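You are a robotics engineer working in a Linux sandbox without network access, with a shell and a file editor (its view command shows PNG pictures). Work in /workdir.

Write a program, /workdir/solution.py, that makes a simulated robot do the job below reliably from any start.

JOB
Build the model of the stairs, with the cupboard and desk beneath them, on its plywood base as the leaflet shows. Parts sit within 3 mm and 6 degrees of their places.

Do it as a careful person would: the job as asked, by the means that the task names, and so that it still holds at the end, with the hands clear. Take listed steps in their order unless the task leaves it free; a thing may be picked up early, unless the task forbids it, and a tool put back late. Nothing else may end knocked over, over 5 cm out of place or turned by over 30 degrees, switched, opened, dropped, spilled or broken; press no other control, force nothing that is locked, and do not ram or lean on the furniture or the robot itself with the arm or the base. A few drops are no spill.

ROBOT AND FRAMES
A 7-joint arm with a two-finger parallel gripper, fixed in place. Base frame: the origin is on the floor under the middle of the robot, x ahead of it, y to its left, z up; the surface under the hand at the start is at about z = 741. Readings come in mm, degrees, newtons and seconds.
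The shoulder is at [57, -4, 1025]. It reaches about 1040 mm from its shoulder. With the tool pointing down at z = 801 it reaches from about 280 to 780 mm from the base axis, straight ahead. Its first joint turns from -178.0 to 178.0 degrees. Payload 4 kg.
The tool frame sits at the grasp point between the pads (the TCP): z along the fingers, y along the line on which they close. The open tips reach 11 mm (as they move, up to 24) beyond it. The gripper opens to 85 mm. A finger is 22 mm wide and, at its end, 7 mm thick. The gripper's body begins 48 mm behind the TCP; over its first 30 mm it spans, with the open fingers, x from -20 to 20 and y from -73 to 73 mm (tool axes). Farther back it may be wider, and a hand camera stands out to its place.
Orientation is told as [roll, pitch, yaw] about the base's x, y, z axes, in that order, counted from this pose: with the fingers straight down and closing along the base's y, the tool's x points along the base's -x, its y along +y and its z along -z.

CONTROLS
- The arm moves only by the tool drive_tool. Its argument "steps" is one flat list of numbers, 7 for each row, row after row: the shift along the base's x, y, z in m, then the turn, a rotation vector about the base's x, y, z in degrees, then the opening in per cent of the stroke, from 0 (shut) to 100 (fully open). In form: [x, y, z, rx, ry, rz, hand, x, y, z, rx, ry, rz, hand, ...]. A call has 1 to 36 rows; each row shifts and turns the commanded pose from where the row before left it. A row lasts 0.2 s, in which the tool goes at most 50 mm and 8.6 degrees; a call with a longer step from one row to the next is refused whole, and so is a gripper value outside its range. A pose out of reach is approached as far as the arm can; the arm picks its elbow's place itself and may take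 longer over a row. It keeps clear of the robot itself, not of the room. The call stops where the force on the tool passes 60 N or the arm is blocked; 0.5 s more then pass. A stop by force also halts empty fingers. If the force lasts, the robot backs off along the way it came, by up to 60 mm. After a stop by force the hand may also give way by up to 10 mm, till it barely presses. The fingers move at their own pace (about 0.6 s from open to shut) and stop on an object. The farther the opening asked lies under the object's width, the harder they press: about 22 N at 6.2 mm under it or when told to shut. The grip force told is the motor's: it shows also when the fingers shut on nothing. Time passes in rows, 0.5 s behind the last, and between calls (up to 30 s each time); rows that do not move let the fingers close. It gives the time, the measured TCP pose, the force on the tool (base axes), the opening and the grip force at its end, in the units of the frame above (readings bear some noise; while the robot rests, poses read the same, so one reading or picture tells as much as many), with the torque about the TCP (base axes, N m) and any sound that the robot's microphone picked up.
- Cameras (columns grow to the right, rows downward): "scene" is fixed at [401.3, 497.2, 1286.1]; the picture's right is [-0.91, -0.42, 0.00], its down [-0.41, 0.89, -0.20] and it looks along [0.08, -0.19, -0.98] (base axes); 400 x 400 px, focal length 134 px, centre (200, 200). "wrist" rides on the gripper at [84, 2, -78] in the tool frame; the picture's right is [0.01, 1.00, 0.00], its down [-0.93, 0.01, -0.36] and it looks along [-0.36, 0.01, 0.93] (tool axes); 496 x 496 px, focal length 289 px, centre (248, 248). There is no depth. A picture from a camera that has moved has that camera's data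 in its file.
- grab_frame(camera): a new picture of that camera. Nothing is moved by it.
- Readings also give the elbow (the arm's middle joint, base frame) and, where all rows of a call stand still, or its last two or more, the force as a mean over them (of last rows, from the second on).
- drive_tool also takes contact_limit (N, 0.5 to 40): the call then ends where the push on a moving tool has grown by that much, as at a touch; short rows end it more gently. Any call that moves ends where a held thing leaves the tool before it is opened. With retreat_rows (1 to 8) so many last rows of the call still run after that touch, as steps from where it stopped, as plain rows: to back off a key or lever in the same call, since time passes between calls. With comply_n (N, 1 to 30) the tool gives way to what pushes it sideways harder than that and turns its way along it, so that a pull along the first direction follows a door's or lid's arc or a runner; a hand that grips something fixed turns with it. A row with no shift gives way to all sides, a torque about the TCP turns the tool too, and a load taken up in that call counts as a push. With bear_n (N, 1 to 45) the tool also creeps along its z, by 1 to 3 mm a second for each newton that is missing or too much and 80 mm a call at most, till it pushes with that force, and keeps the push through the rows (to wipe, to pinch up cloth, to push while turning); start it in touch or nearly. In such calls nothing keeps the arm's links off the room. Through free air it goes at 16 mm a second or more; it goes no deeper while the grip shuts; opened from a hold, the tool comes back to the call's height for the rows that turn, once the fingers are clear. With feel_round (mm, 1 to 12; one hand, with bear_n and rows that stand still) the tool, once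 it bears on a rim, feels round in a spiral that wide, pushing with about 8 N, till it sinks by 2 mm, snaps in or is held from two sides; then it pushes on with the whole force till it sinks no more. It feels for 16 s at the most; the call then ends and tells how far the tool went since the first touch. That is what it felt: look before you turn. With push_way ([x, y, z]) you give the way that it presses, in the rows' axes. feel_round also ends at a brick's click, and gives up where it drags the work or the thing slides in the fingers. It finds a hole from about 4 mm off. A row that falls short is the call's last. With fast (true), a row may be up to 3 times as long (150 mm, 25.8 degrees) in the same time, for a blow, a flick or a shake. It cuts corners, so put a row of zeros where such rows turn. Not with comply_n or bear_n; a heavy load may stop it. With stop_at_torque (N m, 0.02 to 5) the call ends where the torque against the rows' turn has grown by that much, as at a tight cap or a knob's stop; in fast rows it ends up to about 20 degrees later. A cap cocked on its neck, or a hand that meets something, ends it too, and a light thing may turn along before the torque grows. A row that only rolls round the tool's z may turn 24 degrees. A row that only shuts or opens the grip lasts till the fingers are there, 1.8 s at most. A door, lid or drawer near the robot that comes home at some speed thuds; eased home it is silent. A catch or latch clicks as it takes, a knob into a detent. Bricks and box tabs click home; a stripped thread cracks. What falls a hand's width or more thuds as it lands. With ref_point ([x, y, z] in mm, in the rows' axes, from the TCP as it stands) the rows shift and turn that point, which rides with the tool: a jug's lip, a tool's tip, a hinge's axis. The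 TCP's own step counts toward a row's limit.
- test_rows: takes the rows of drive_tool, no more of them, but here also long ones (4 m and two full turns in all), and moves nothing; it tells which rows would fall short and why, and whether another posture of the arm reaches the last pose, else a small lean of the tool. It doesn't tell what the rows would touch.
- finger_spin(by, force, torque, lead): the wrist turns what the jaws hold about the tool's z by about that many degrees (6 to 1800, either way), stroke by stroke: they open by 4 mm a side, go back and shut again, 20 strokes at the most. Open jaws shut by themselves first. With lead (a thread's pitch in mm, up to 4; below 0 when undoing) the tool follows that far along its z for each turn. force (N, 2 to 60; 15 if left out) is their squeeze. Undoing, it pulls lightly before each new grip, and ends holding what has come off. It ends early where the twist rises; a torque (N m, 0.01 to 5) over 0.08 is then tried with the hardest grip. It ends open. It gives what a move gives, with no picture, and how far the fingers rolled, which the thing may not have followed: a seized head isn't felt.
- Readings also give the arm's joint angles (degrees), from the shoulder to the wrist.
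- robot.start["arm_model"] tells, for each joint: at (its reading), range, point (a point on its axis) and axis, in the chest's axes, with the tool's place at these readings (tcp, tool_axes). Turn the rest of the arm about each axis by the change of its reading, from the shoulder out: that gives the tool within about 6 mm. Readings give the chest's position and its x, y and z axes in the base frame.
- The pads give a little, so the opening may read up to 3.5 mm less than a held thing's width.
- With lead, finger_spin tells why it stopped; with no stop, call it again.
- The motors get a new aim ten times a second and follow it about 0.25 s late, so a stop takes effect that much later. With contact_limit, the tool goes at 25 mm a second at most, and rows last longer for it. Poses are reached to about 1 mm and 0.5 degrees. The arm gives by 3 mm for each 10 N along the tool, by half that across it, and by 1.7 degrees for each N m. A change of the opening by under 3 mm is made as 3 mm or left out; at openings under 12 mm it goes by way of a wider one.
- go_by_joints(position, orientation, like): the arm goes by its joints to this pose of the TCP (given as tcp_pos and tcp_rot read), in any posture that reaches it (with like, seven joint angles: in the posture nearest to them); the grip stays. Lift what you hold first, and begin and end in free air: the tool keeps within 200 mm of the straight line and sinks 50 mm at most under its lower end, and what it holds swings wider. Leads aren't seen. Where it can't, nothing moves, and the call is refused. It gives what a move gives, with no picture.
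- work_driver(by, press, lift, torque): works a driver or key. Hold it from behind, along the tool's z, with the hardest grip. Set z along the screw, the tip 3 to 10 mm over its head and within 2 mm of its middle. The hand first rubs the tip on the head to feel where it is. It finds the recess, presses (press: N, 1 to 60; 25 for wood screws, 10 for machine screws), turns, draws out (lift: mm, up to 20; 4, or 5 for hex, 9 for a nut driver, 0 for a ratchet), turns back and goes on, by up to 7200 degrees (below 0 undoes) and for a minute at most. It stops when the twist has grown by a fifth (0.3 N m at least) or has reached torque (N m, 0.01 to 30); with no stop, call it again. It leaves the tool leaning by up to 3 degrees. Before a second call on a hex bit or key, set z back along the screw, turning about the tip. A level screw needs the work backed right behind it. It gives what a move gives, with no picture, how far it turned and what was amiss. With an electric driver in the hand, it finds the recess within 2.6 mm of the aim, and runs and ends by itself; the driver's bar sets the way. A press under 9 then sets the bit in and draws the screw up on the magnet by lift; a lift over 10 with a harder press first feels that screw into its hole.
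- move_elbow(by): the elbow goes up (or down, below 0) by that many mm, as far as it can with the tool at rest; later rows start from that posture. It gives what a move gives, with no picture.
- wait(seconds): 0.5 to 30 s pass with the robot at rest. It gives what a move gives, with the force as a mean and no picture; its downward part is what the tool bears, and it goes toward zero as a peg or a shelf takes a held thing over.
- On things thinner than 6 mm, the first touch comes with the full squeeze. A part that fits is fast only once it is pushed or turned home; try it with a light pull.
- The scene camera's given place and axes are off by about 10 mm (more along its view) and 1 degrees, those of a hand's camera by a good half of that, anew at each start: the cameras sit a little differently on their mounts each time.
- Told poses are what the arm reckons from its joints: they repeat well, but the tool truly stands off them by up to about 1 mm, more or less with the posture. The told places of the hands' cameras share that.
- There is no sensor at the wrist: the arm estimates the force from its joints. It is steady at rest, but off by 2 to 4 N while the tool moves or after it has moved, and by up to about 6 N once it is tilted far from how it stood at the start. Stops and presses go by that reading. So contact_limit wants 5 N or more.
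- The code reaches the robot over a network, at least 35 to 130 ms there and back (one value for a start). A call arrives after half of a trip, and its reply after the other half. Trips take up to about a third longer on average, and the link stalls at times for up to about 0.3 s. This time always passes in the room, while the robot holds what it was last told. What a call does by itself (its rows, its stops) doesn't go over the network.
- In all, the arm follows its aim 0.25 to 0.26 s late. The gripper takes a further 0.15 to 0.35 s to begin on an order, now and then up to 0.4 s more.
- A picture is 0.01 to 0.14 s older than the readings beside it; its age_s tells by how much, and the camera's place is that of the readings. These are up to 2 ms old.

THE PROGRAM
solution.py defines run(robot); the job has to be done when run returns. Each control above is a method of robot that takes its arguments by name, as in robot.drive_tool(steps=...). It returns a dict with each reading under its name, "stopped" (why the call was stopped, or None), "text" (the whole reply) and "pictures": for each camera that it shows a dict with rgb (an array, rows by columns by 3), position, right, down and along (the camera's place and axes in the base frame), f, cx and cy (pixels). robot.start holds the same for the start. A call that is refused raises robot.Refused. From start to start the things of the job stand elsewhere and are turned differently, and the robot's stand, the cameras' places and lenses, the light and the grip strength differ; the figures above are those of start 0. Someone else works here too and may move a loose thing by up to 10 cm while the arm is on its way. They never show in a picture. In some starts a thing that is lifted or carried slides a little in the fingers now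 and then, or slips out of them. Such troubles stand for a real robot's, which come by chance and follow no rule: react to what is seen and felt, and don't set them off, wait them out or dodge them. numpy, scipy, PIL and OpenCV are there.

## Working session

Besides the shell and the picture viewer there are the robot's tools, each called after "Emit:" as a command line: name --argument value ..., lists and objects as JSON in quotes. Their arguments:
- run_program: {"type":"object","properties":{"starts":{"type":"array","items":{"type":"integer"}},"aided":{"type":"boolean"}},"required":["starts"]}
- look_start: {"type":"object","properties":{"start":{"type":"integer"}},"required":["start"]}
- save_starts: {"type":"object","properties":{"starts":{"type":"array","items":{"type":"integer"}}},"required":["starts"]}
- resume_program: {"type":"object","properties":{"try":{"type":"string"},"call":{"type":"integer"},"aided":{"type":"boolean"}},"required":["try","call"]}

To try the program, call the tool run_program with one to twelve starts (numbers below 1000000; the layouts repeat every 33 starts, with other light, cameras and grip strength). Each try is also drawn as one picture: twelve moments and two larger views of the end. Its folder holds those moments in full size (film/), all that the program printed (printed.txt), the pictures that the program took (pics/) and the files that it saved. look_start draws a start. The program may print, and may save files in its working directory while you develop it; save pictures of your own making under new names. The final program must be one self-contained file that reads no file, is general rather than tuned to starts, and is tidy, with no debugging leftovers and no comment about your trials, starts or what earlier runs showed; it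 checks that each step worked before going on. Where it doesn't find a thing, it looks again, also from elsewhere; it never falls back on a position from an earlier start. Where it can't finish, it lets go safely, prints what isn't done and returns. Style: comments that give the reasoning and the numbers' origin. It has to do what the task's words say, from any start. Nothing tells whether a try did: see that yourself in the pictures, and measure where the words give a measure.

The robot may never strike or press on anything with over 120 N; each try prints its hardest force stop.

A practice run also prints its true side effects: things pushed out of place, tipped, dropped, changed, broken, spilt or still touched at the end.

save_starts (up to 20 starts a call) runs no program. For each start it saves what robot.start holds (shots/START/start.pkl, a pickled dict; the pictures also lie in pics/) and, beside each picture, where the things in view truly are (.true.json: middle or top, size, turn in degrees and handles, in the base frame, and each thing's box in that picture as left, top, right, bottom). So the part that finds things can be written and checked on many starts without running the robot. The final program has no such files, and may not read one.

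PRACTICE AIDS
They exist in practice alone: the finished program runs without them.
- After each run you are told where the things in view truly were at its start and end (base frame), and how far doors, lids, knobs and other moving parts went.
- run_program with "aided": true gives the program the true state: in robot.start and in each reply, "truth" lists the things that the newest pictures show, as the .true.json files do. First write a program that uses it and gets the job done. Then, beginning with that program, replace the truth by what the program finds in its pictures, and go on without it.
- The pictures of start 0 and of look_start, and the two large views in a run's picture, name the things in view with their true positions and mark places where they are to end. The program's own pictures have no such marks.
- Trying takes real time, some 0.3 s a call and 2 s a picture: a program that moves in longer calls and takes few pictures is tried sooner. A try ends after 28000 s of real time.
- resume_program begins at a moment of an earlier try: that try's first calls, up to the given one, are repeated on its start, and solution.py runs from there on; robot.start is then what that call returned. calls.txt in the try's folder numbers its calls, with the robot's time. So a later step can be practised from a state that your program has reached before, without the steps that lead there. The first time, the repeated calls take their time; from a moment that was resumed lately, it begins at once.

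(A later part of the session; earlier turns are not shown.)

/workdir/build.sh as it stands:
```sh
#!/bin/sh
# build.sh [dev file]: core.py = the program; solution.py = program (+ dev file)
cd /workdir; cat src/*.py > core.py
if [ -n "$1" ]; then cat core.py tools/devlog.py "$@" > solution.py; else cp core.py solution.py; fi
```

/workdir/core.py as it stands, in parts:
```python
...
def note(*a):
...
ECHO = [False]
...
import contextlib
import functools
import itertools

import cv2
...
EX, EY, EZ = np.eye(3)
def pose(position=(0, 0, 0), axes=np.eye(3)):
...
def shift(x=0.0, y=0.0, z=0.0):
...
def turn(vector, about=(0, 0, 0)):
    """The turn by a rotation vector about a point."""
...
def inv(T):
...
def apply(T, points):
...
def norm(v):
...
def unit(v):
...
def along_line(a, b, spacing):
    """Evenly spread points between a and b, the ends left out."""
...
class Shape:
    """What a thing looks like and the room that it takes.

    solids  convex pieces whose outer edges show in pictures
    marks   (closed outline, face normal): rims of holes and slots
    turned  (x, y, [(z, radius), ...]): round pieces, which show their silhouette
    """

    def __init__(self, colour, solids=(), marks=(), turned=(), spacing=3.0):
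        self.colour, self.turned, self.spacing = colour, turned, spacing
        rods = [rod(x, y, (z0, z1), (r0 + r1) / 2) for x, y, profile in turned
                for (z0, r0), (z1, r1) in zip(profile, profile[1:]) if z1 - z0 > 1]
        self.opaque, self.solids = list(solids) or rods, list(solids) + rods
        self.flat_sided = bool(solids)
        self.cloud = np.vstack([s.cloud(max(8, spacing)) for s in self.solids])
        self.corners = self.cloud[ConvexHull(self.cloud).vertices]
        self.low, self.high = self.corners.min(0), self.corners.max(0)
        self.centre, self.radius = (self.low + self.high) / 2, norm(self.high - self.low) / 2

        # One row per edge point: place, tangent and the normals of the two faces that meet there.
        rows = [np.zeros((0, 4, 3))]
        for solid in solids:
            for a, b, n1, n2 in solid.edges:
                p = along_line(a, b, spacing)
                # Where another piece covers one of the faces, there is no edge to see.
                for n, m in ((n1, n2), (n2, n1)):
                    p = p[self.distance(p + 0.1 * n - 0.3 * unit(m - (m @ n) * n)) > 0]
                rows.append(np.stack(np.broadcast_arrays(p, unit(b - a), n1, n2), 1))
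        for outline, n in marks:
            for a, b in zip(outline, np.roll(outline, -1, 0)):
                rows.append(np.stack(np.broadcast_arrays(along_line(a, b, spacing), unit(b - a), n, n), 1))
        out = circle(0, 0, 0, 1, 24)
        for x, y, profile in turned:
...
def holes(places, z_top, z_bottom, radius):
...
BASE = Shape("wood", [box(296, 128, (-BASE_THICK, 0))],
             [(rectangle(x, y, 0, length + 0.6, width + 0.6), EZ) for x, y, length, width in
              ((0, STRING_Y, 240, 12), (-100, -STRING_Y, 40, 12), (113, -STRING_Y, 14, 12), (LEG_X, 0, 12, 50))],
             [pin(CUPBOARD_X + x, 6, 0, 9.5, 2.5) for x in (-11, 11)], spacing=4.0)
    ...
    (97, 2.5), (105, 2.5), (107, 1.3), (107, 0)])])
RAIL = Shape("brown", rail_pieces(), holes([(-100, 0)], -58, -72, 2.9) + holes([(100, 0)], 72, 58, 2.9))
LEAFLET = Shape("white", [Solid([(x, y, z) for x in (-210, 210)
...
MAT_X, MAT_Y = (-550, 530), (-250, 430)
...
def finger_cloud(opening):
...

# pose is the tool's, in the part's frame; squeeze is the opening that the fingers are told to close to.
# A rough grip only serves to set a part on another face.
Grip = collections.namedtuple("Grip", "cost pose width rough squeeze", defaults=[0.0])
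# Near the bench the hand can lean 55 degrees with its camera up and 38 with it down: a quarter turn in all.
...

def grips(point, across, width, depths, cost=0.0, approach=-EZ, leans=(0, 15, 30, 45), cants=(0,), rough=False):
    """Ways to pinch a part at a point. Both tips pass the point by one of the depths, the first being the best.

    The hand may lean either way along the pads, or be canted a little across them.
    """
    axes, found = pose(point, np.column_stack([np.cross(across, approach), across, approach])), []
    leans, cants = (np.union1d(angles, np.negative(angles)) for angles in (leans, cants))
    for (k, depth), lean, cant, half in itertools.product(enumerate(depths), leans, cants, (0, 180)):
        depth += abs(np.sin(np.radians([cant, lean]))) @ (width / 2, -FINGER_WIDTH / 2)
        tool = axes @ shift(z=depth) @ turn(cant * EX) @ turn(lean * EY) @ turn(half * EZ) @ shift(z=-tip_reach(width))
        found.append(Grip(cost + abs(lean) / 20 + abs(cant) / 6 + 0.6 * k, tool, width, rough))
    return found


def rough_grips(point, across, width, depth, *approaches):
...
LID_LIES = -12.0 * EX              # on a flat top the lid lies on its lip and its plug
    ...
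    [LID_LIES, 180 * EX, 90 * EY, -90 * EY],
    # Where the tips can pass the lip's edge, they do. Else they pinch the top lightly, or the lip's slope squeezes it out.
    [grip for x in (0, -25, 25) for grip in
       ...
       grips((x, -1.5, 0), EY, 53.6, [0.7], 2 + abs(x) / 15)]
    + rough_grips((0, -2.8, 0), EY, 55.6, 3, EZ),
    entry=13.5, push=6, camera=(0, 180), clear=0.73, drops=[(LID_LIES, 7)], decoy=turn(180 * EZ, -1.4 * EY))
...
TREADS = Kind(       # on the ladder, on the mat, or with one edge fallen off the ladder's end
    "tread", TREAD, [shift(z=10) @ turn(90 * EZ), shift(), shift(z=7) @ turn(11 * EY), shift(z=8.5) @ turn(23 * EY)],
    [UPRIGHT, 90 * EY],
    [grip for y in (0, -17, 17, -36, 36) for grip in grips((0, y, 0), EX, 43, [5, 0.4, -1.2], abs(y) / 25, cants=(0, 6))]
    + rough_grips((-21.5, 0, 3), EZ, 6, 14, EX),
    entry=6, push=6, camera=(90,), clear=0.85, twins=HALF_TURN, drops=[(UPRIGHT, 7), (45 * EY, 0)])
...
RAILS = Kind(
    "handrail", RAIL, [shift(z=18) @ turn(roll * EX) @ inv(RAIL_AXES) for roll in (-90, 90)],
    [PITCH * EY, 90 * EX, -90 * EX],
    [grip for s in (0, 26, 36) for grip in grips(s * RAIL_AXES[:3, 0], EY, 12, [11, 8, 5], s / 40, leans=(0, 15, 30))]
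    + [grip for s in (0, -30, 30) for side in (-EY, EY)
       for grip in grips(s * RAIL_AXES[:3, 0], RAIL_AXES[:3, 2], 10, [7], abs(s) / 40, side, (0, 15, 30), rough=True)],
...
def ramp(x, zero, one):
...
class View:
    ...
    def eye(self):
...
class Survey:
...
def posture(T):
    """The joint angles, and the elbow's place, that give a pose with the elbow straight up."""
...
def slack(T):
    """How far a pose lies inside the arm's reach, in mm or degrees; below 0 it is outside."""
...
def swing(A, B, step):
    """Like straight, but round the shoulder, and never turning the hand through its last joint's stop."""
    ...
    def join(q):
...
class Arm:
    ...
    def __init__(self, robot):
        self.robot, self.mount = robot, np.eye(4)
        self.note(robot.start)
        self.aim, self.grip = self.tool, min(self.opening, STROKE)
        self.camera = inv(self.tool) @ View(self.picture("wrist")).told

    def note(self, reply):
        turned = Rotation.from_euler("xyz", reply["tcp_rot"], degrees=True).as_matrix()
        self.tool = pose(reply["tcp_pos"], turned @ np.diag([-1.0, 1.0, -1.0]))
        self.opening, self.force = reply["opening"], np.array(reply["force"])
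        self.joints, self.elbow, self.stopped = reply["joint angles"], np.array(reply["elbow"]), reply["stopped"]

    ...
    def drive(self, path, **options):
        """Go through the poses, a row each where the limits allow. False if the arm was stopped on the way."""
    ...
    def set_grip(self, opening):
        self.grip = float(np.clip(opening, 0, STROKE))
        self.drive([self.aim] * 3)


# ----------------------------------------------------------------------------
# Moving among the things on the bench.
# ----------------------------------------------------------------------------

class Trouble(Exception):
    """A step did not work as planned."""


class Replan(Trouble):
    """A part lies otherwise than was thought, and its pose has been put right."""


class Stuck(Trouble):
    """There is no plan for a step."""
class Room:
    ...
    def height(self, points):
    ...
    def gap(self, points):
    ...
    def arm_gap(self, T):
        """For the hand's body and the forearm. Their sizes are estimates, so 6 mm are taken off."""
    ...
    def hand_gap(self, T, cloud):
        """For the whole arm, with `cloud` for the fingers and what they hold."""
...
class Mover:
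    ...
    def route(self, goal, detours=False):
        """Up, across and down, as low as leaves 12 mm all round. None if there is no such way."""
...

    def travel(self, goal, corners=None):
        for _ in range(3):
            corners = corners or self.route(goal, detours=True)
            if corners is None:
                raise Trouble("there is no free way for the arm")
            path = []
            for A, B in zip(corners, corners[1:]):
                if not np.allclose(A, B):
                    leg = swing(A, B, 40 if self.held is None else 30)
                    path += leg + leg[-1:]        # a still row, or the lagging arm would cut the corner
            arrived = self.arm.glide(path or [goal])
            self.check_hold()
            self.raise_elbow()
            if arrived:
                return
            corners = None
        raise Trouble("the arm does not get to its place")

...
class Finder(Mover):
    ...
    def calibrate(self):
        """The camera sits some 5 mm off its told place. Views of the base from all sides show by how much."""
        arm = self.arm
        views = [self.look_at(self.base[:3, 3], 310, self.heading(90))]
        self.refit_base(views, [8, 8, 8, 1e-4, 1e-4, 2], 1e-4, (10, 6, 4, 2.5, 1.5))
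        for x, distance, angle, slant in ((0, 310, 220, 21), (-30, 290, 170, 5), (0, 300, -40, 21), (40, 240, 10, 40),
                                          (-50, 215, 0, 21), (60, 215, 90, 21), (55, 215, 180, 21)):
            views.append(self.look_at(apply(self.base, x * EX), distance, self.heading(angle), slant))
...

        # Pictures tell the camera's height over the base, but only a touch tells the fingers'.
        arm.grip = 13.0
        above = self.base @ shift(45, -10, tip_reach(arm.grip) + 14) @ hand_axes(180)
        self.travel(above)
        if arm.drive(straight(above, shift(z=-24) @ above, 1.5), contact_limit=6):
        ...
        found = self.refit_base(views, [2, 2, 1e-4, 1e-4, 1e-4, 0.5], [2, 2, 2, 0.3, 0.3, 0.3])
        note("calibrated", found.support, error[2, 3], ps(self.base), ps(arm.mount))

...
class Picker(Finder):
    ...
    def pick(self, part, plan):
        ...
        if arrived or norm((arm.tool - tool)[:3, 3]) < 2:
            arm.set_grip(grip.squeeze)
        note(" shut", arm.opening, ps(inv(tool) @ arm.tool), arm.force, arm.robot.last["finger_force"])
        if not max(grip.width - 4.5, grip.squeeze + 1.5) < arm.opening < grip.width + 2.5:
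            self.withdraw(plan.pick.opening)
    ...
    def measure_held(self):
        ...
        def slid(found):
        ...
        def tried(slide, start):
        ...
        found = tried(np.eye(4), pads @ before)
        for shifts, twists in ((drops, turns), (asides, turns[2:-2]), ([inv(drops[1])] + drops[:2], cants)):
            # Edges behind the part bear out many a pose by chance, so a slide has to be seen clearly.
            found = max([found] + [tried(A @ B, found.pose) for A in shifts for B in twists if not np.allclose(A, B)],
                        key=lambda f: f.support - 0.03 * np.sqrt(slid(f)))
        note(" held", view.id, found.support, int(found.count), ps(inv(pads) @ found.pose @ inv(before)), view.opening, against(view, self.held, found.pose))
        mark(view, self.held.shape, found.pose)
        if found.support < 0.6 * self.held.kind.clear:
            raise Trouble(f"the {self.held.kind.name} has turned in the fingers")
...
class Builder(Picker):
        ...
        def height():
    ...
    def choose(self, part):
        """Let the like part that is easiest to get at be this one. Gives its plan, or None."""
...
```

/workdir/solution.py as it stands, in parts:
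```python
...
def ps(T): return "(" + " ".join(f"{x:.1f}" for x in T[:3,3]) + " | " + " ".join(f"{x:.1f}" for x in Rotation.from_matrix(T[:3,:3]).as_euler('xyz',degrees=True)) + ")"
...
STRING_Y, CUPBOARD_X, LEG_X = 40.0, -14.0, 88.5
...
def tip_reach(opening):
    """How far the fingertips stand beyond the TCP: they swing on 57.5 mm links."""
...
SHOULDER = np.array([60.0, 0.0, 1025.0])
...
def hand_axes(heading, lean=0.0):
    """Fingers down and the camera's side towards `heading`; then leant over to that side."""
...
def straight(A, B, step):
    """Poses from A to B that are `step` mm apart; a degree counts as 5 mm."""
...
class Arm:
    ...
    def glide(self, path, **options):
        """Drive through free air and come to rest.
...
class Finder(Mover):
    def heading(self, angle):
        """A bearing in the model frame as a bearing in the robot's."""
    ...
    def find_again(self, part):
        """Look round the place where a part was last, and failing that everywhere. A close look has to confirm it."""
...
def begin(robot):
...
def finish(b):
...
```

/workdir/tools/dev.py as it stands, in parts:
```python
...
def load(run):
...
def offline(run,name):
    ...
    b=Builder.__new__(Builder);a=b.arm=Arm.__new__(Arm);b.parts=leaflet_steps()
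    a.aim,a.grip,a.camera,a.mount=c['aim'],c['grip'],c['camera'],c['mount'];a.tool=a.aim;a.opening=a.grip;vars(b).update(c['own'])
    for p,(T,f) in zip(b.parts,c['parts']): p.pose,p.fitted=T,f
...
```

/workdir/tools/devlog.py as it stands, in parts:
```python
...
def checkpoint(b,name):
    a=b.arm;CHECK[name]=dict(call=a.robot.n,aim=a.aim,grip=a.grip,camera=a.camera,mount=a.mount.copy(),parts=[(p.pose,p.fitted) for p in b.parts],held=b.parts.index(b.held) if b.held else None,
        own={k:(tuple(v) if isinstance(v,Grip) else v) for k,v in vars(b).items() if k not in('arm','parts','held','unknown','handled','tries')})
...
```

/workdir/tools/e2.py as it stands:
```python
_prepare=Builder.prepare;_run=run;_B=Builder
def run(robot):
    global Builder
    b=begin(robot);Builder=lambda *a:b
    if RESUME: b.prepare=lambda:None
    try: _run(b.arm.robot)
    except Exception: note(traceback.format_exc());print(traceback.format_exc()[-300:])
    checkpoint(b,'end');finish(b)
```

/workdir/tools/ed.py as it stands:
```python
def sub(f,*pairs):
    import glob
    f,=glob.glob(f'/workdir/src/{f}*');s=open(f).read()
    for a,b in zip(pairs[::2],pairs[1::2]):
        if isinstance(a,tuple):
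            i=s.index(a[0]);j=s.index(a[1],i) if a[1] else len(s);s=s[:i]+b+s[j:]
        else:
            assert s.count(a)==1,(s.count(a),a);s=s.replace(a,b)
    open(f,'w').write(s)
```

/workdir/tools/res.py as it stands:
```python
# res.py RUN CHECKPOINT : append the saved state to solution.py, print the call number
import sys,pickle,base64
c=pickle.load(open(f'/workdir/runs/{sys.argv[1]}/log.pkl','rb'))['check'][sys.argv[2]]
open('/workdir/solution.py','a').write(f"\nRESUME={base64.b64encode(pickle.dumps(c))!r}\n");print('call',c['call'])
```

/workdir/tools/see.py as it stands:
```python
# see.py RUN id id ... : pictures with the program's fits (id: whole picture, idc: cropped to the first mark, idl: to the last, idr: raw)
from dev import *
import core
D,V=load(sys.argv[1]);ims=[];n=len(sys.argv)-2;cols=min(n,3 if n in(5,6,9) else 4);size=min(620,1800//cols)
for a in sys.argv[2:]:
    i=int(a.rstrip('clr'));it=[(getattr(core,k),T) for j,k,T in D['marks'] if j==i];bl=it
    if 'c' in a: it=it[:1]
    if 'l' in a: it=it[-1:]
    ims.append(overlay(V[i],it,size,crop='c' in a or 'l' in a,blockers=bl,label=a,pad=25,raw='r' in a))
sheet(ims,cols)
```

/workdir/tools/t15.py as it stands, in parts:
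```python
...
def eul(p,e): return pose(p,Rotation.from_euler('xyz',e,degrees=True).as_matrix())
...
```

View /workdir/v/b.png

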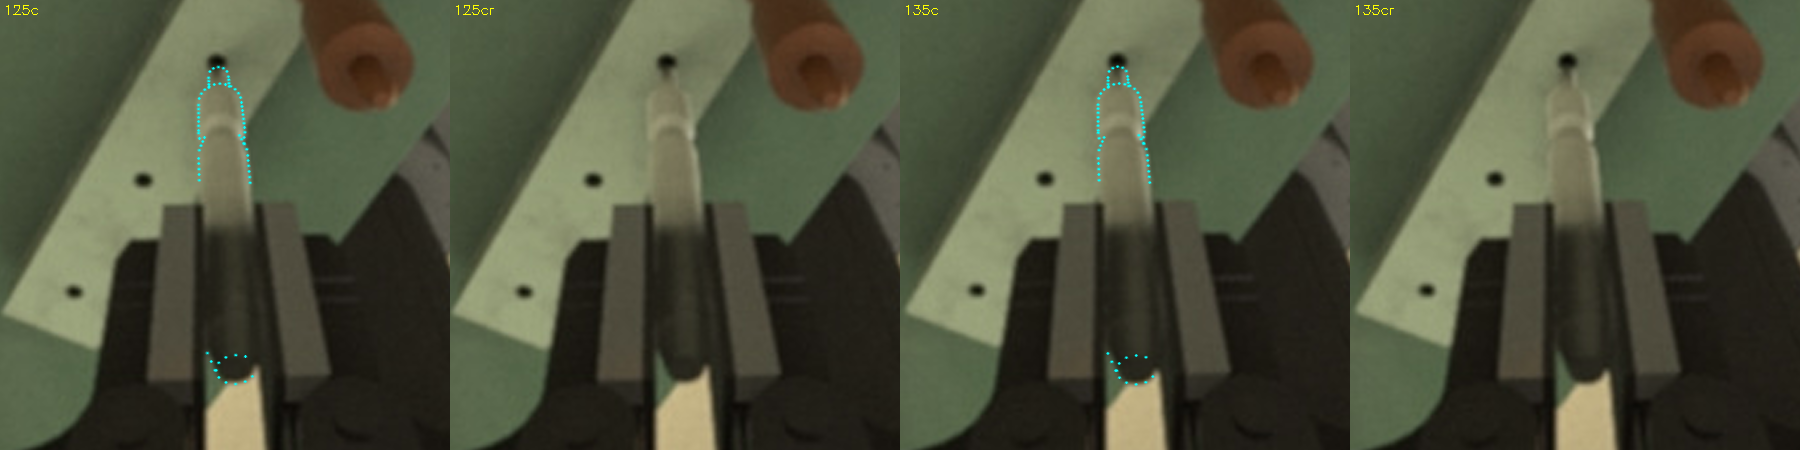

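```bash
cd /workdir/tools; python3 see.py 015_start0 146c 149c 149cr; awk '/checkpoint 18t12 /,/checkpoint 19/' ../runs/015_start0/notes.txt | grep -v sight | cut -c1-130
```

```text
== checkpoint 18t12 call 499 t 1256.00 real 1646
 hunt [180, 181, 182] 0.53 (301.1 38.7 15.0 | 0.8 33.2 -13.4)
 hunt [183, 184, 185] 0.56 (301.3 38.7 14.7 | -1.8 33.2 -14.8)
pick handrail 2.17 0.00 1.46 0.71 28 28 (0.0 0.0 13.9 | 180.0 0.0 180.0)
 remeasure 186 0.61 0.61 236 0.97 (301.5 38.4 -3.2 | -2.0 33.4 -15.1)
 decoy 0.48 0.59
  [516] move_elbow 
 remeasure 187 0.58 0.54 157 0.97 (301.0 38.9 -2.7 | -2.0 33.2 -14.9)
 at (0.1 -0.2 0.2 | -0.1 0.1 0.0) [0.3 0.3 1.8]
 shut 12.00 (0.1 -0.2 -0.2 | -0.1 0.2 0.0) [-0.2  0.7  2.1] 21.70
 held 188 0.59 103 (-1.1 0.1 0.3 | 0.1 0.3 -0.2) 12.00 
 held 189 0.77 104 (-3.4 0.1 3.5 | 0.1 2.3 -0.1) 12.00 
 hover (0.0 0.5 13.3 | 0.0 -0.1 0.2) [ 0.   1.1 -1.4]
 held 190 0.80 108 (0.1 0.0 0.2 | -0.0 -0.0 0.0) 12.00 
 hover (0.0 0.8 13.0 | 0.0 -0.2 0.2) [-0.1  1.1 -1.5]
 down (0.1 0.5 1.4 | 0.0 -0.2 0.2) [0.8 1.6 0.6] True
INSPECT handrail 0.77 (-0.5 -0.1 0.3 | -0.0 -0.3 -0.0) 
== checkpoint 19 call 531 t 1371.00 real 1806
```

View /workdir/v/a.png

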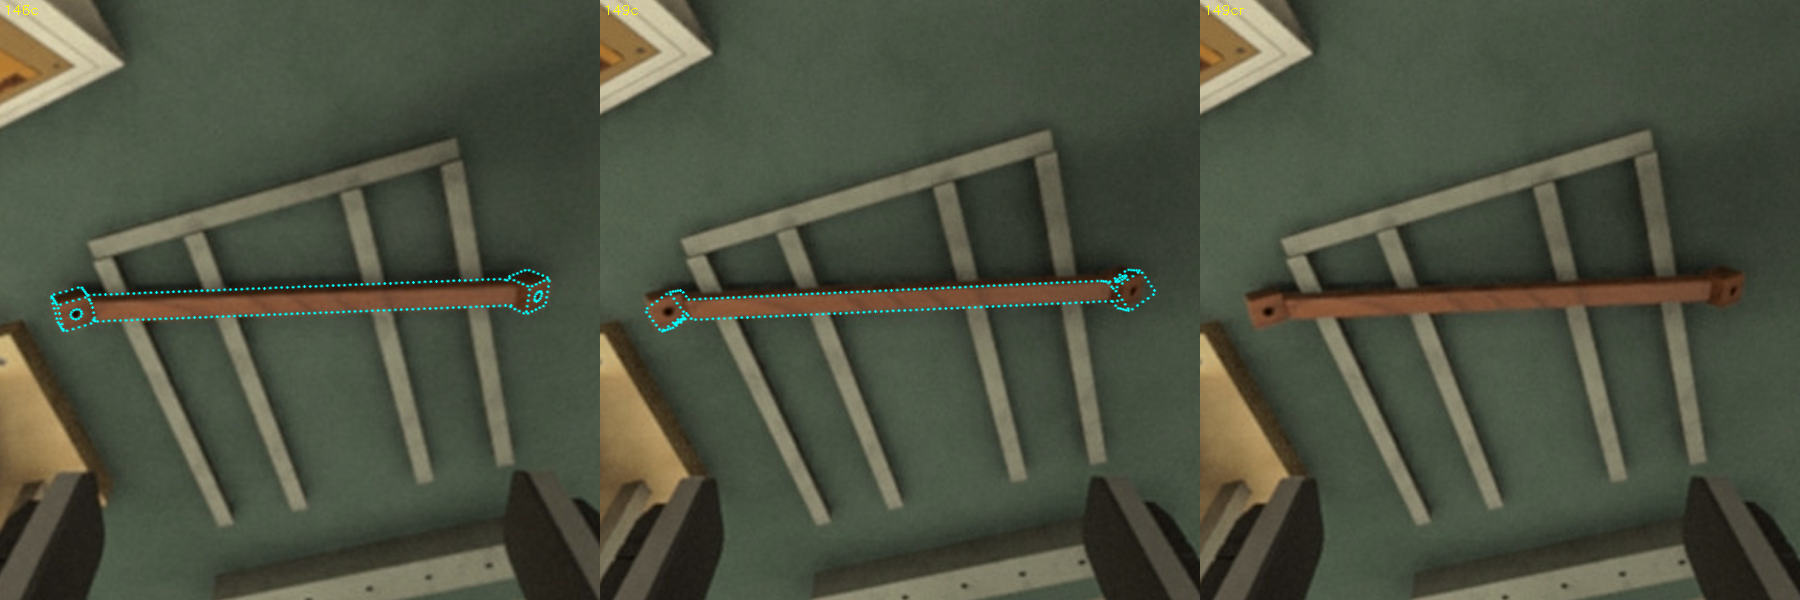

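```bash
cd /workdir/tools; python3 see.py 015_start0 188c 189c 189cr
```

```text
(no output)
```

View /workdir/v/a.png

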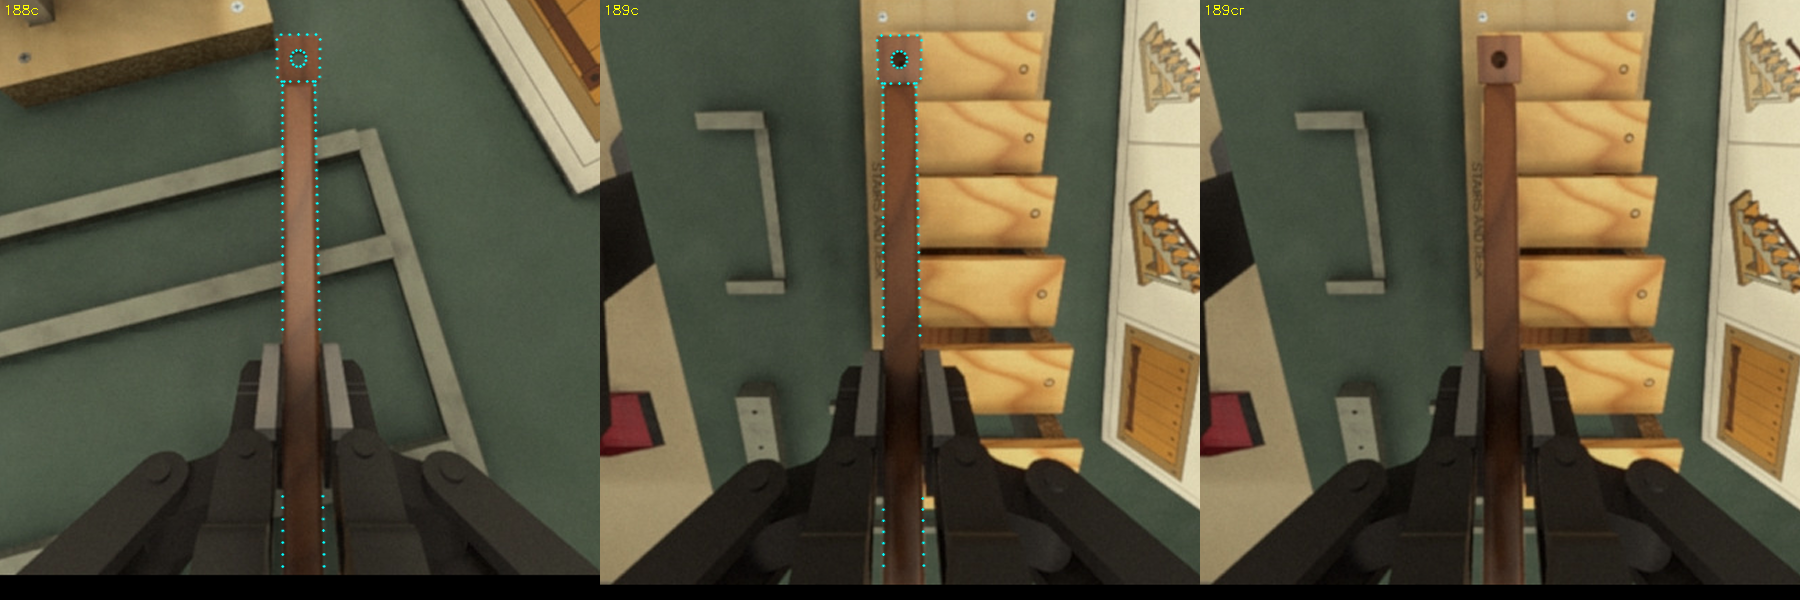

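```bash
cd /workdir/tools; python3 - <<'E'
from ed import sub
sub('10','import functools\n','import functools\nimport heapq\n',
'''    turned  (x, y, [(z, radius), ...]): round pieces, which show their silhouette
''','''    turned  (x, y, [(z, radius), ...]): round pieces, which show their silhouette
    spacing of the points on an edge; `most` limits their number, so that long edges do not outweigh details
''',
'turned=(), spacing=3.0):','turned=(), spacing=3.0, most=100):',
'''                p = along_line(a, b, spacing)
''','''                p = along_line(a, b, max(spacing, norm(b - a) / most))
''')
sub('20','holes([(100, 0)], 72, 58, 2.9))','holes([(100, 0)], 72, 58, 2.9),\n             spacing=2.0, most=30)')
sub('25',
'''def grips(point, across, width, depths, cost=0.0,''','''def grips(point, across, width, depths, cost=0.0,''',
'abs(cant) / 6 + 0.6 * k','abs(cant) / 6 + 1.5 * k',
'''# pose is the tool's, in the part's frame; squeeze is the opening that the fingers are told to close to.
# A rough grip only serves to set a part on another face.
Grip = collections.namedtuple("Grip", "cost pose width rough squeeze", defaults=[0.0])''',
'''# pose is the tool's, in the part's frame. A rough grip only serves to set a part on another face.
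Grip = collections.namedtuple("Grip", "cost pose width rough")''',
('''    # Where the tips can pass the lip's edge''','''    + rough_grips((0, -2.8, 0)'''),
'''    # Fingers that end on the splayed lip slide up it. So they pass its edge, or else pinch the top alone.
    [grip for x in (0, -25, 25) for grip in
     grips((x, -2.5, -6.7), turn(LID_LIES)[1, :3], 57.5, [4], abs(x) / 15, -turn(LID_LIES)[2, :3])
     + grips((x, -1.5, 0), EY, 53.6, [0.7], 4 + abs(x) / 15)]
''')
sub('50',
'''        self.joints, self.elbow''','''        self.finger_force = reply["finger_force"]
        self.joints, self.elbow''',
'''        self.drive([self.aim] * 3)
''','''        self.drive([self.aim] * 3)

    def try_strength(self):
        """The motor's full force shows when the fingers shut on nothing."""
        self.set_grip(0)
        self.drive([self.aim])
        self.strength = self.finger_force

    def pinch(self, width):
        """Close on a part with about 28 N: from a harder grip it would shoot away if it slipped.

        The force grows from nothing at 2 mm under the width to the full strength at 6.2 mm.
        """
        self.set_grip(width - 2 - 4.2 * min(28 / self.strength, 1.5))
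        self.drive([self.aim])
''',
'''        self.robot, self.mount = robot, np.eye(4)''','''        self.robot, self.mount, self.strength = robot, np.eye(4), None''')
sub('70','''        arm.grip = 13.0
''','''        arm.try_strength()
        arm.grip = 13.0
''','note("calibrated", found.support,','note("calibrated", arm.strength, found.support,')
sub('80','''            arm.set_grip(grip.squeeze)
''','''            arm.pinch(grip.width)
            if arm.finger_force < 12:         # it has turned to a narrower way across
                arm.pinch(arm.opening)
''','arm.robot.last["finger_force"]','arm.finger_force, arm.grip','grip.squeeze + 1.5)','arm.grip + 1.5)',
'''        for shifts, twists in ((drops, turns), (asides, turns[2:-2]), ([inv(drops[1])] + drops[:2], cants)):
            # Edges behind the part bear out many a pose by chance, so a slide has to be seen clearly.
            found = max([found] + [tried(A @ B, found.pose) for A in shifts for B in twists if not np.allclose(A, B)],
                        key=lambda f: f.support - 0.03 * np.sqrt(slid(f)))''',
'''        rounds = [[A @ B for A in shifts for B in twists if not np.allclose(A, B)] for shifts, twists in
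                  ((drops, turns), (asides, turns[2:-2]), ([inv(drops[1])] + drops[:2], cants))]
        if self.held.kind is RAILS:       # it is seen edge on, so a shift and a turn together can look like neither
            rounds = [drops + turns]
        for slides in rounds:
            # Edges behind the part bear out many a pose by chance, so a slide has to be seen clearly.
            found = max([found] + [tried(slide, found.pose) for slide in slides],
                        key=lambda f: f.support - 0.03 * np.sqrt(slid(f)))''',
'if found.support < 0.6 * self.held.kind.clear:','''if found.support < self.held.kind.clear * (0.55 - 0.05 * self.tries.total()):     # it may just be faint''')
sub('60',
'''    def travel(self, goal, corners=None):
        for _ in range(3):
            corners = corners or self.route(goal, detours=True)''',
'''    def fall_risk(self, T):
        """How much harm it would do if the held part fell from the hand at pose T; 1 is a fall of no height."""
        shape, local = self.held.shape, inv(self.top) @ T @ self.in_hand
        place, fall = apply(local, shape.centre), apply(local, shape.corners)[:, 2].min()
        scatter = fall / 2 + (10 if shape.flat_sided else 60)
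        off_model = norm(np.maximum(abs(place[:2]) - BASE.high[:2], 0))
        return 1 + fall / 30 + 6 * ramp(off_model - scatter, 30, -30) + 40 * ramp(place[1] - MAT_Y[0] - scatter, 70, -30)

    def low_route(self, goal):
        """The way on a grid along which a fall of the held part would do least harm (A* search), or None."""
        room, cloud, start = self.room(), self.load(), self.arm.aim
        line, way = [start] + swing(start, goal, 10), (goal - start)[:3, 3] * (1, 1, 0)
        n, least = int(norm(way) / 40) + 1, min(slack(start), slack(goal), 0) - 3
        grid = np.array([way / n, 35 * unit(np.cross(EZ, way)), 20 * EZ])
        steps = [(i, j, 0) for i in (-1, 0, 1) for j in (-1, 0, 1) if i or j] + [(0, 0, 1), (0, 0, -1)]

        @functools.cache
        def at(cell):
            T = pose(start[:3, 3] + cell @ grid, line[round(np.clip(cell[0] / n, 0, 1) * (len(line) - 1))][:3, :3])
            return T, self.fall_risk(T)

        margins = [(T[:3, 3], min(room.hand_gap(T, cloud) - 1.5, 8)) for T in (start, goal)]

        def free(A, B):
            # Straight over both ends, the way may be as narrow as they are.
            return all(slack(T) > least and room.hand_gap(T, cloud) > min(
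                12, *(margin + norm((T[:3, 3] - end)[:2]) / 8 for end, margin in margins)) for T in swing(A, B, 14)[::-1])

        def harm(path):
            return sum(norm((B - A)[:3, 3]) * np.mean([self.fall_risk(T) for T in [A] + swing(A, B, 30)])
                       for A, B in zip(path, path[1:]))

        def straightened(path):
            k = next(k for k in range(len(path) - 1, 0, -1) if k == 1 or
                     harm([path[0], path[k]]) < 1.05 * harm(path[:k + 1]) and free(path[0], path[k]))
            return [path[0]] + (straightened(path[k:]) if k < len(path) - 1 else path[k:])
        queue, done = [(0.0, 0.0, [(0, 0, 0)])], set()
        while queue and len(done) < 1200:
            _, cost, cells = heapq.heappop(queue)
            cell, (T, risk) = cells[-1], at(cells[-1])
            if cell in done or len(cells) > 1 and not free(at(cells[-2])[0], T):
                continue
            if cell[:2] == (n, 0) and abs(T[2, 3] - goal[2, 3] - 10) <= 10 and free(T, goal):
                return straightened([at(c)[0] for c in cells] + [goal])
            done.add(cell)
            for step in steps:
                i, j, k = near = tuple(np.add(cell, step))
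                if -3 < i < n + 3 and abs(j) < 6 and k < 20 and near not in done:
                    total = cost + norm(step @ grid) * (risk + at(near)[1]) / 2
                    heapq.heappush(queue, (total + 6 * norm((at(near)[0] - goal)[:3, 3]), total, cells + [near]))
        return None

    def travel(self, goal, corners=None):
        for _ in range(3):
            corners = corners or self.held and self.low_route(goal) or self.route(goal, detours=True)
            if self.held: note(" way", *[np.round(apply(inv(self.base) @ T @ self.in_hand, self.held.shape.centre)).astype(int) for T in corners or []])''')
E
cd ..; ./build.sh tools/e2.py; cd tools; sed -i "s/grip=a.grip,/grip=a.grip,strength=a.strength,/; s/vars(b).update(c\['own'\])/vars(b).update(c['own']);a.strength=c.get('strength',50)/" devlog.py
cat > t17.py <<'E'
# offline carry routes
from dev import *
ECHO[0]=False
b,D,V=offline(sys.argv[1],'0');a=b.arm
for k,p in enumerate(b.parts):
    plan=b.choose(p)
    if plan:
        p.pose=p.pose@plan.pick.twin;a.aim=a.tool=shift(z=24)@p.pose@plan.grip.pose;b.held=p;b.in_hand=inv(plan.grip.pose);a.opening=plan.grip.width;a.grip=0
        goal=b.base@shift(z=p.kind.entry+16)@p.place@p.release@plan.place.twin@plan.grip.pose
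        t=time.time();r=b.low_route(goal);print(k,'%.1fs'%(time.time()-t),'%.1f'%plan.grip.cost,*[','.join('%d'%x for x in apply(inv(b.base)@T@b.in_hand,p.shape.centre)) for T in r or []],flush=True)
    b.held=None;p.pose,p.fitted=b.base@p.place,True
E
python3 t17.py 015_start8; python3 t17.py 015_start14
```

```text
0 0.6s 0.0 -271,-196,33 -211,-152,73 -160,-157,73 -131,-136,73 -6,0,53
1 0.2s 0.0 -177,-107,32 -130,-126,52 -18,-118,52 68,-45,52 88,0,43
2 2.7s 0.8 -405,-4,12 -327,-73,92 -250,-107,92 53,0,72 53,0,68
3 1.9s 4.0 -450,-145,8 -305,-105,88 -141,-132,68 53,-2,78
4 3.0s 0.0 -269,-19,90 -320,116,250 -85,159,190 0,40,97
5 0.3s 0.0 -214,-19,87 -176,-133,107 -52,-142,107 0,-39,94
6 1.6s 0.0 234,-102,19 187,-124,79 54,-157,39 -57,-123,39 -105,-145,39 -122,-66,59 -101,0,59 -102,0,45
7 2.8s 3.0 247,-6,18 244,-111,58 89,-143,79 -65,-139,39 -104,-104,59 -102,-34,79 -62,0,76
8 2.2s 0.7 353,-88,18 155,140,58 -42,110,118 -55,41,98 -22,0,97
9 2.6s 3.0 375,-10,18 102,172,78 -18,106,118 18,0,138 18,0,122
10 2.4s 2.2 372,73,19 175,28,178 57,0,159 58,0,149
11 2.0s 3.0 215,69,18 215,69,118 186,51,178 98,0,175
12 2.2s 0.0 408,-179,58 168,73,78 -22,94,78 -68,71,118 -62,-40,115
13 0.9s 0.0 199,-180,57 -40,-69,137 -22,-40,141
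14 2.3s 0.0 368,-179,58 152,94,78 21,71,178 17,-40,167
15 1.5s 0.0 246,-179,58 162,-30,178 162,-30,218 58,-40,218 58,-40,193
16 2.6s 0.0 328,-179,64 206,-66,104 30,-119,124 -76,-84,124 -101,-40,124 -102,-40,95
17 1.4s 0.0 288,-179,64 150,-35,184 150,-35,224 98,-40,225
0 0.5s 1.5 -392,139,33 -162,173,50 -135,125,50 -5,0,53
1 0.2s 0.0 -137,-104,32 -11,-123,52 70,-46,52 88,0,43
2 2.8s 4.8 -430,26,12 -156,148,92 -124,112,92 53,0,69
3 1.7s 4.0 -356,-159,18 -344,32,98 53,-2,78
4 0.2s 0.0 -214,-20,90 -135,118,110 0,39,98
5 0.4s 0.0 -275,-36,84 -168,-138,84 -65,-141,104 0,-40,94
6 2.3s 0.0 232,-95,18 222,-128,58 185,-118,98 138,-141,98 -103,-145,38 -121,-67,58 -101,0,58 -102,0,45
7 2.7s 3.0 236,76,18 127,192,138 -33,43,139 -62,0,76
8 2.8s 0.7 223,-26,18 264,77,18 154,123,118 -18,104,138 -22,0,96
9 2.6s 0.0 371,-31,18 174,-14,178 18,0,158 18,0,123
10 2.4s 0.7 396,-102,18 156,-27,178 58,0,158 58,0,148
11 2.2s 3.0 357,64,18 172,18,178 98,0,174
12 1.8s 0.0 288,-179,58 244,-86,78 148,-123,78 -74,-72,118 -62,-40,115
13 1.6s 0.0 246,-179,58 -38,-71,138 -22,-40,141
14 1.3s 0.0 200,-179,58 -3,-67,158 18,-39,178 17,-40,167
15 1.8s 0.0 328,-179,58 157,-12,198 157,-12,218 58,-39,218 58,-40,193
16 2.9s 0.0 408,-179,63 89,88,163 -74,61,123 -101,-39,123 -102,-40,95
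17 1.8s 0.0 368,-179,64 147,-26,184 147,-26,224 98,-40,225
```

```bash
cd /workdir/tools; python3 - <<'E'
from ed import sub
sub('60',('''        off_model = norm(''','''    def low_route'''),
'''        to_model = norm(np.maximum(abs(place[:2]) - BASE.high[:2], 0))
        to_back = norm(np.maximum([abs(place[0]) - BASE.high[0], STRING_Y - place[1]], 0))      # behind the wall string
        to_reach = 740 - norm((apply(self.top, place) - SHOULDER)[:2])
        distances = np.array([to_model, to_back, to_reach, place[1] - MAT_Y[0]])
        return 1 + fall / 30 + ramp(distances - scatter, (30, 30, 50, 60), -40) @ (6, 12, 10, 40)

'''))
E
sed -i 's/ramp(distances - scatter, (30, 30, 50, 60), -40)/ramp(distances - scatter, np.array([30, 30, 50, 60]), -40)/' ../src/60*
cat > e5.py <<'E'
def run(robot):
    b=begin(robot);a=b.arm;p=next(p for p in b.parts if not p.fitted);a.strength=50
    try:
        for d,press,off,head in VAR:
            b.find_again(p);T0=p.pose;c=apply(p.pose,p.shape.centre);top=apply(p.pose,p.shape.corners)[:,2].max()
            a.grip=13;c=c+b.base[:3,:3]@np.r_[off,0]
            tool=pose(np.r_[c[:2],top+15+tip_reach(13)])@hand_axes(b.heading(head));b.travel(tool);a.set_grip(0)
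            a.drive(straight(a.aim,shift(z=-45)@a.aim,1.5),contact_limit=5);f0=a.force
            down=shift(z=-press)@a.aim;a.drive([down]*2);f1=a.force
            ok=a.drive(straight(a.aim,pose(b.base[:3,:3]@np.r_[d,0])@a.aim,4),contact_limit=15);f2=a.force
            a.glide([shift(z=25)@a.aim]);p.pose=pose(b.base[:3,:3]@np.r_[d,0]/2)@p.pose
            print(ps(inv(b.top)@T0),d,press,ok,f0,f1,f2)
        b.find_again(p);print(ps(inv(b.top)@p.pose))
    except Exception: print(traceback.format_exc())
    finish(b)
E
cd ..; ./build.sh tools/e5.py; echo 'VAR=[((0,-40),1.5,(0,-20),180),((0,-50),1.5,(0,0),180),((-8,-20),3,(0,-20),180)]' >> solution.py; python3 tools/res.py 015_start14 7t3; cd tools; python3 t17.py 015_start14 | cut -c1-110
```

```text
call 236
0 0.5s 1.5 -392,139,33 -162,173,50 -135,125,50 -5,0,53
1 0.2s 0.0 -137,-104,32 -11,-123,52 70,-46,52 88,0,43
2 2.9s 4.8 -430,26,12 -156,148,92 -124,112,92 53,0,69
3 1.8s 4.0 -356,-159,18 -344,32,98 53,-2,78
4 0.3s 0.0 -214,-20,90 -135,118,110 0,39,98
5 0.4s 0.0 -275,-36,84 -168,-138,84 -65,-141,104 0,-40,94
6 2.3s 0.0 232,-95,18 222,-128,58 185,-118,98 138,-141,98 -103,-145,38 -121,-67,58 -101,0,58 -102,0,45
7 2.6s 3.0 236,76,18 127,192,138 -33,43,139 -62,0,76
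8 2.8s 0.7 223,-26,18 264,77,18 154,123,118 -18,104,138 -22,0,96
9 2.7s 0.0 371,-31,18 174,-14,178 18,0,158 18,0,123
10 2.5s 0.7 396,-102,18 156,-27,178 58,0,158 58,0,148
11 2.2s 3.0 357,64,18 172,18,178 98,0,174
12 1.8s 0.0 288,-179,58 244,-86,78 148,-123,78 -74,-72,118 -62,-40,115
13 1.6s 0.0 246,-179,58 -38,-71,138 -22,-40,141
14 1.4s 0.0 200,-179,58 -3,-67,158 18,-39,178 17,-40,167
15 1.9s 0.0 328,-179,58 157,-12,198 157,-12,218 58,-39,218 58,-40,193
16 3.0s 0.0 408,-179,63 89,88,163 -74,61,123 -101,-39,123 -102,-40,95
17 1.8s 0.0 368,-179,64 147,-26,184 147,-26,224 98,-40,225  File "<stdin>", line 9
    '''))
        ^
SyntaxError: unmatched ')'
```

Emit:
resume_program --try "015_start14" --call 236

```text
start 14: the program ran to its end; ended at 572 s after 18 calls; force stops 1, the hardest at 71 N; side effects: sm wall is still touched; picture: runs/016_start14/film.png
truly, at the start (base frame, mm): model cupboard middle [191.0, 812.0, 760.0], turned 100.0 degrees; model desk leg middle [210.0, 459.0, 759.0], turned -81.0 degrees; model desk well middle [86.0, 755.0, 739.0], turned 14.0 degrees; model desk lid middle [12.0, 569.0, 744.0], turned 100.0 degrees; wall string middle [211.0, 573.0, 817.0], turned -133.0 degrees; open string middle [155.0, 603.0, 811.0], turned -126.0 degrees; stair tread middle [485.0, 212.0, 745.0], turned 35.0 degrees; newel post middle [527.0, 58.0, 790.0], turned -43.0 degrees; stair tread middle [600.0, 94.0, 745.0], turned 48.0 degrees; baluster middle [469.0, 112.0, 784.0], turned -43.0 degrees; stair tread middle [526.0, 268.0, 745.0], turned 47.0 degrees; baluster middle [438.0, 141.0, 784.0], turned -43.0 degrees; stair tread middle [630.0, 163.0, 745.0], turned 40.0 degrees; baluster middle [404.0, 172.0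, 784.0], turned -43.0 degrees; stair tread middle [606.0, 334.0, 745.0], turned 41.0 degrees; baluster middle [498.0, 85.0, 784.0], turned -43.0 degrees
truly, at the end (base frame, mm): model cupboard middle [378.0, 445.0, 778.0], turned -43.0 degrees; model desk leg middle [447.0, 380.0, 769.0], turned -43.0 degrees; model desk well middle [421.0, 404.0, 797.0], turned -43.0 degrees; model desk lid middle [419.0, 402.0, 799.0], turned -43.0 degrees; wall string middle [411.0, 472.0, 824.0], turned -43.0 degrees; open string middle [355.0, 411.0, 821.0], turned -43.0 degrees; stair tread middle [307.0, 512.0, 773.0], turned -46.0 degrees; newel post middle [527.0, 58.0, 790.0], turned -43.0 degrees; stair tread middle [600.0, 94.0, 745.0], turned 48.0 degrees; baluster middle [469.0, 112.0, 784.0], turned -43.0 degrees; stair tread middle [526.0, 268.0, 745.0], turned 47.0 degrees; baluster middle [438.0, 141.0, 784.0], turned -43.0 degrees; stair tread middle [630.0, 163.0, 745.0], turned 40.0 degrees; baluster middle [404.0, 172.0, 784.0], turned -43.0 degrees; stair tread middle [533.0, 419.0, 735.0], turned 48.0 degrees; baluster middle [498.0, 85.0, 784.0], turned -43.0 degrees
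Traceback (most recent call last):
  File "solution.py", line 2045, in run
    tool=pose(np.r_[c[:2],top+15+tip_reach(13)])@hand_axes(b.heading(head));b.travel(tool);a.set_grip(0)
                                                                            ~~~~~~~~^^^^^^
  File "solution.py", line 1145, in travel
    raise Trouble("the arm does not get to its place")
<run_path>.Trouble: the arm does not get to its place
```

```bash
cd /workdir; awk '/checkpoint 11 /,/checkpoint 11t2/' runs/015_start11/notes.txt | cut -c1-250; grep -h "drive_tool\|move_elbow\|go_by" runs/015*/notes.txt | sed 's/^ *\[[0-9]*\]//; s/[0-9.-]\+/N/g' | cut -c1-200 | sort | uniq -c | sort -rn | head -20
```

```text
== checkpoint 11 call 252 t 483.10 real 580
slide True 3 (238.4 -111.2 8.4 | -2.3 -20.2 96.4) (209.5 -119.1 7.9 | -5.4 -8.3 121.1) (301.5 -81.5 39.7 | 180.0 -0.0 6.0)
 remeasure 88 0.68 0.67 86 0.92 (237.9 -111.2 -9.3 | -1.9 -20.5 96.3)
 slid [-0.9 -1.7  1.5] (0.4 -0.0 0.4 | 0.2 -0.1 -0.2)
 hunt [89, 90, 91] 0.73 (220.1 -124.8 6.9 | -3.6 -9.2 109.5)
 hunt [92, 93, 94] 0.83 (220.2 -125.1 7.0 | 3.8 10.2 -70.3)
pick tread 8.35 3.39 4.18 0.78 53 59 (0.0 -41.9 26.0 | 180.0 -15.0 90.0)
 remeasure 95 0.89 0.89 139 0.98 (220.4 -125.0 -11.3 | -3.8 -10.3 109.7)
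TROUBLE the arm does not get to its place
== checkpoint 11t2 call 275 t 553.40 real 670
     20  move_elbow 
      8  go_by_joints 
      5  drive_tool the tool went since the first touch: [N, N, N] / stopped in row N: it sank and bears again, or is held from two sides; the commanded pose is now the measured one
      5  drive_tool heard: thud / stopped in row N: the held thing left the tool; the commanded pose is now the measured one
      4  drive_tool stopped in row N: the held thing left the tool; the commanded pose is now the measured one
      2  drive_tool the tool went since the first touch: [N, N, N]
      1  drive_tool heard: thud
```

```bash
cd /workdir/tools; python3 - <<'E'
from ed import sub
sub('60',('''        to_model = norm(''' if 0 else '''        off_model = norm(''','''    def low_route'''),
'''        to_model = norm(np.maximum(abs(place[:2]) - BASE.high[:2], 0))
        to_back = norm(np.maximum([abs(place[0]) - BASE.high[0], STRING_Y - place[1]], 0))      # behind the wall string
        to_reach = 740 - norm((apply(self.top, place) - SHOULDER)[:2])
        distances = np.array([to_model, to_back, to_reach, place[1] - MAT_Y[0]])
        return 1 + fall / 30 + ramp(distances - scatter, np.array([30, 30, 50, 60]), -40) @ (6, 12, 10, 40)

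''')
from dev import *
from t15 import eul
b,D,V=offline('015_start11','11t2');p=b.parts[11]
g=min(TREADS.grips,key=lambda g:np.abs(g.pose-eul((0,-41.9,26),(180,-15,90))).sum())
tool=p.pose@g.pose;print(ps(inv(tool)@b.arm.aim),slack(tool),np.round(posture(tool)[0]),ps(inv(b.base)@b.arm.aim))
r=b.room([p]);print(r.arm_gap(b.arm.aim),r.gap(apply(b.arm.aim,finger_cloud(53))))
for q in b.parts[12:18]: print(ps(inv(b.arm.aim)@q.pose@shift(z=q.shape.high[2])))
E
sed -n 270,276p ../runs/015_start11/calls.txt;  awk '/checkpoint 11t2/,/checkpoint 11t4/' ../runs/015_start11/notes.txt | cut -c1-150
```

```text
(-0.7 3.6 -30.0 | 1.9 -0.9 0.3) 6.681808916435955 [ -4.  44.   0. 100. -23.  42. 165.] (266.5 -115.8 46.3 | 171.4 -10.2 -158.7)
14.0 0.5946245530420269
(-64.2 -88.0 -61.2 | 175.5 12.5 -160.0)
(89.8 -31.9 -24.8 | 175.5 12.5 -160.0)
(9.1 -61.3 -44.1 | 175.6 12.5 -160.0)
(47.6 -47.3 -34.6 | 175.5 12.5 -160.0)
(-99.2 -100.2 -80.8 | 175.5 12.6 -160.0)
(-25.5 -73.1 -63.9 | 175.4 12.6 -160.0)
270 531.6 s grab_frame
271 542.9 s drive_tool
272 543.0 s grab_frame
273 548.7 s drive_tool
274 551.1 s drive_tool
275 553.4 s drive_tool
276 555.3 s drive_tool
== checkpoint 11t2 call 275 t 553.40 real 670
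 hunt [96, 97, 98] 0.71 (220.2 -124.8 6.9 | 3.5 9.1 -70.6)
 hunt [99, 100, 101] 0.83 (220.3 -125.1 7.1 | 3.8 10.3 -70.3)
pick tread 9.49 3.39 5.32 0.78 53 59 (0.0 -41.9 26.0 | 180.0 -15.0 90.0)
 remeasure 102 0.89 0.89 139 0.98 (220.3 -125.3 -11.1 | -3.7 -10.4 109.7)
 remeasure 103 0.90 0.93 116 0.98 (220.0 -124.5 -11.1 | -3.7 -10.6 109.7)
 at (-0.2 2.0 -2.2 | 0.9 0.0 -0.2) [3.2 2.6 5.4]
 shut 42.90 (-0.5 1.9 -2.1 | 0.8 0.0 -0.1) [2.9 0.9 6.4] 92.40
 held 104 0.94 101 (0.7 -0.2 2.3 | 0.4 -0.1 -1.2) 42.90 TRUE [-1.1 -0.1  0.8] foot 0.9 tilt 12
  [297] drive_tool stopped in row 27: the held thing left the tool; the commanded pose is now the measured one
TROUBLE the tread slipped out of the fingers
== checkpoint 11t4 call 297 t 617.20 real 738
```

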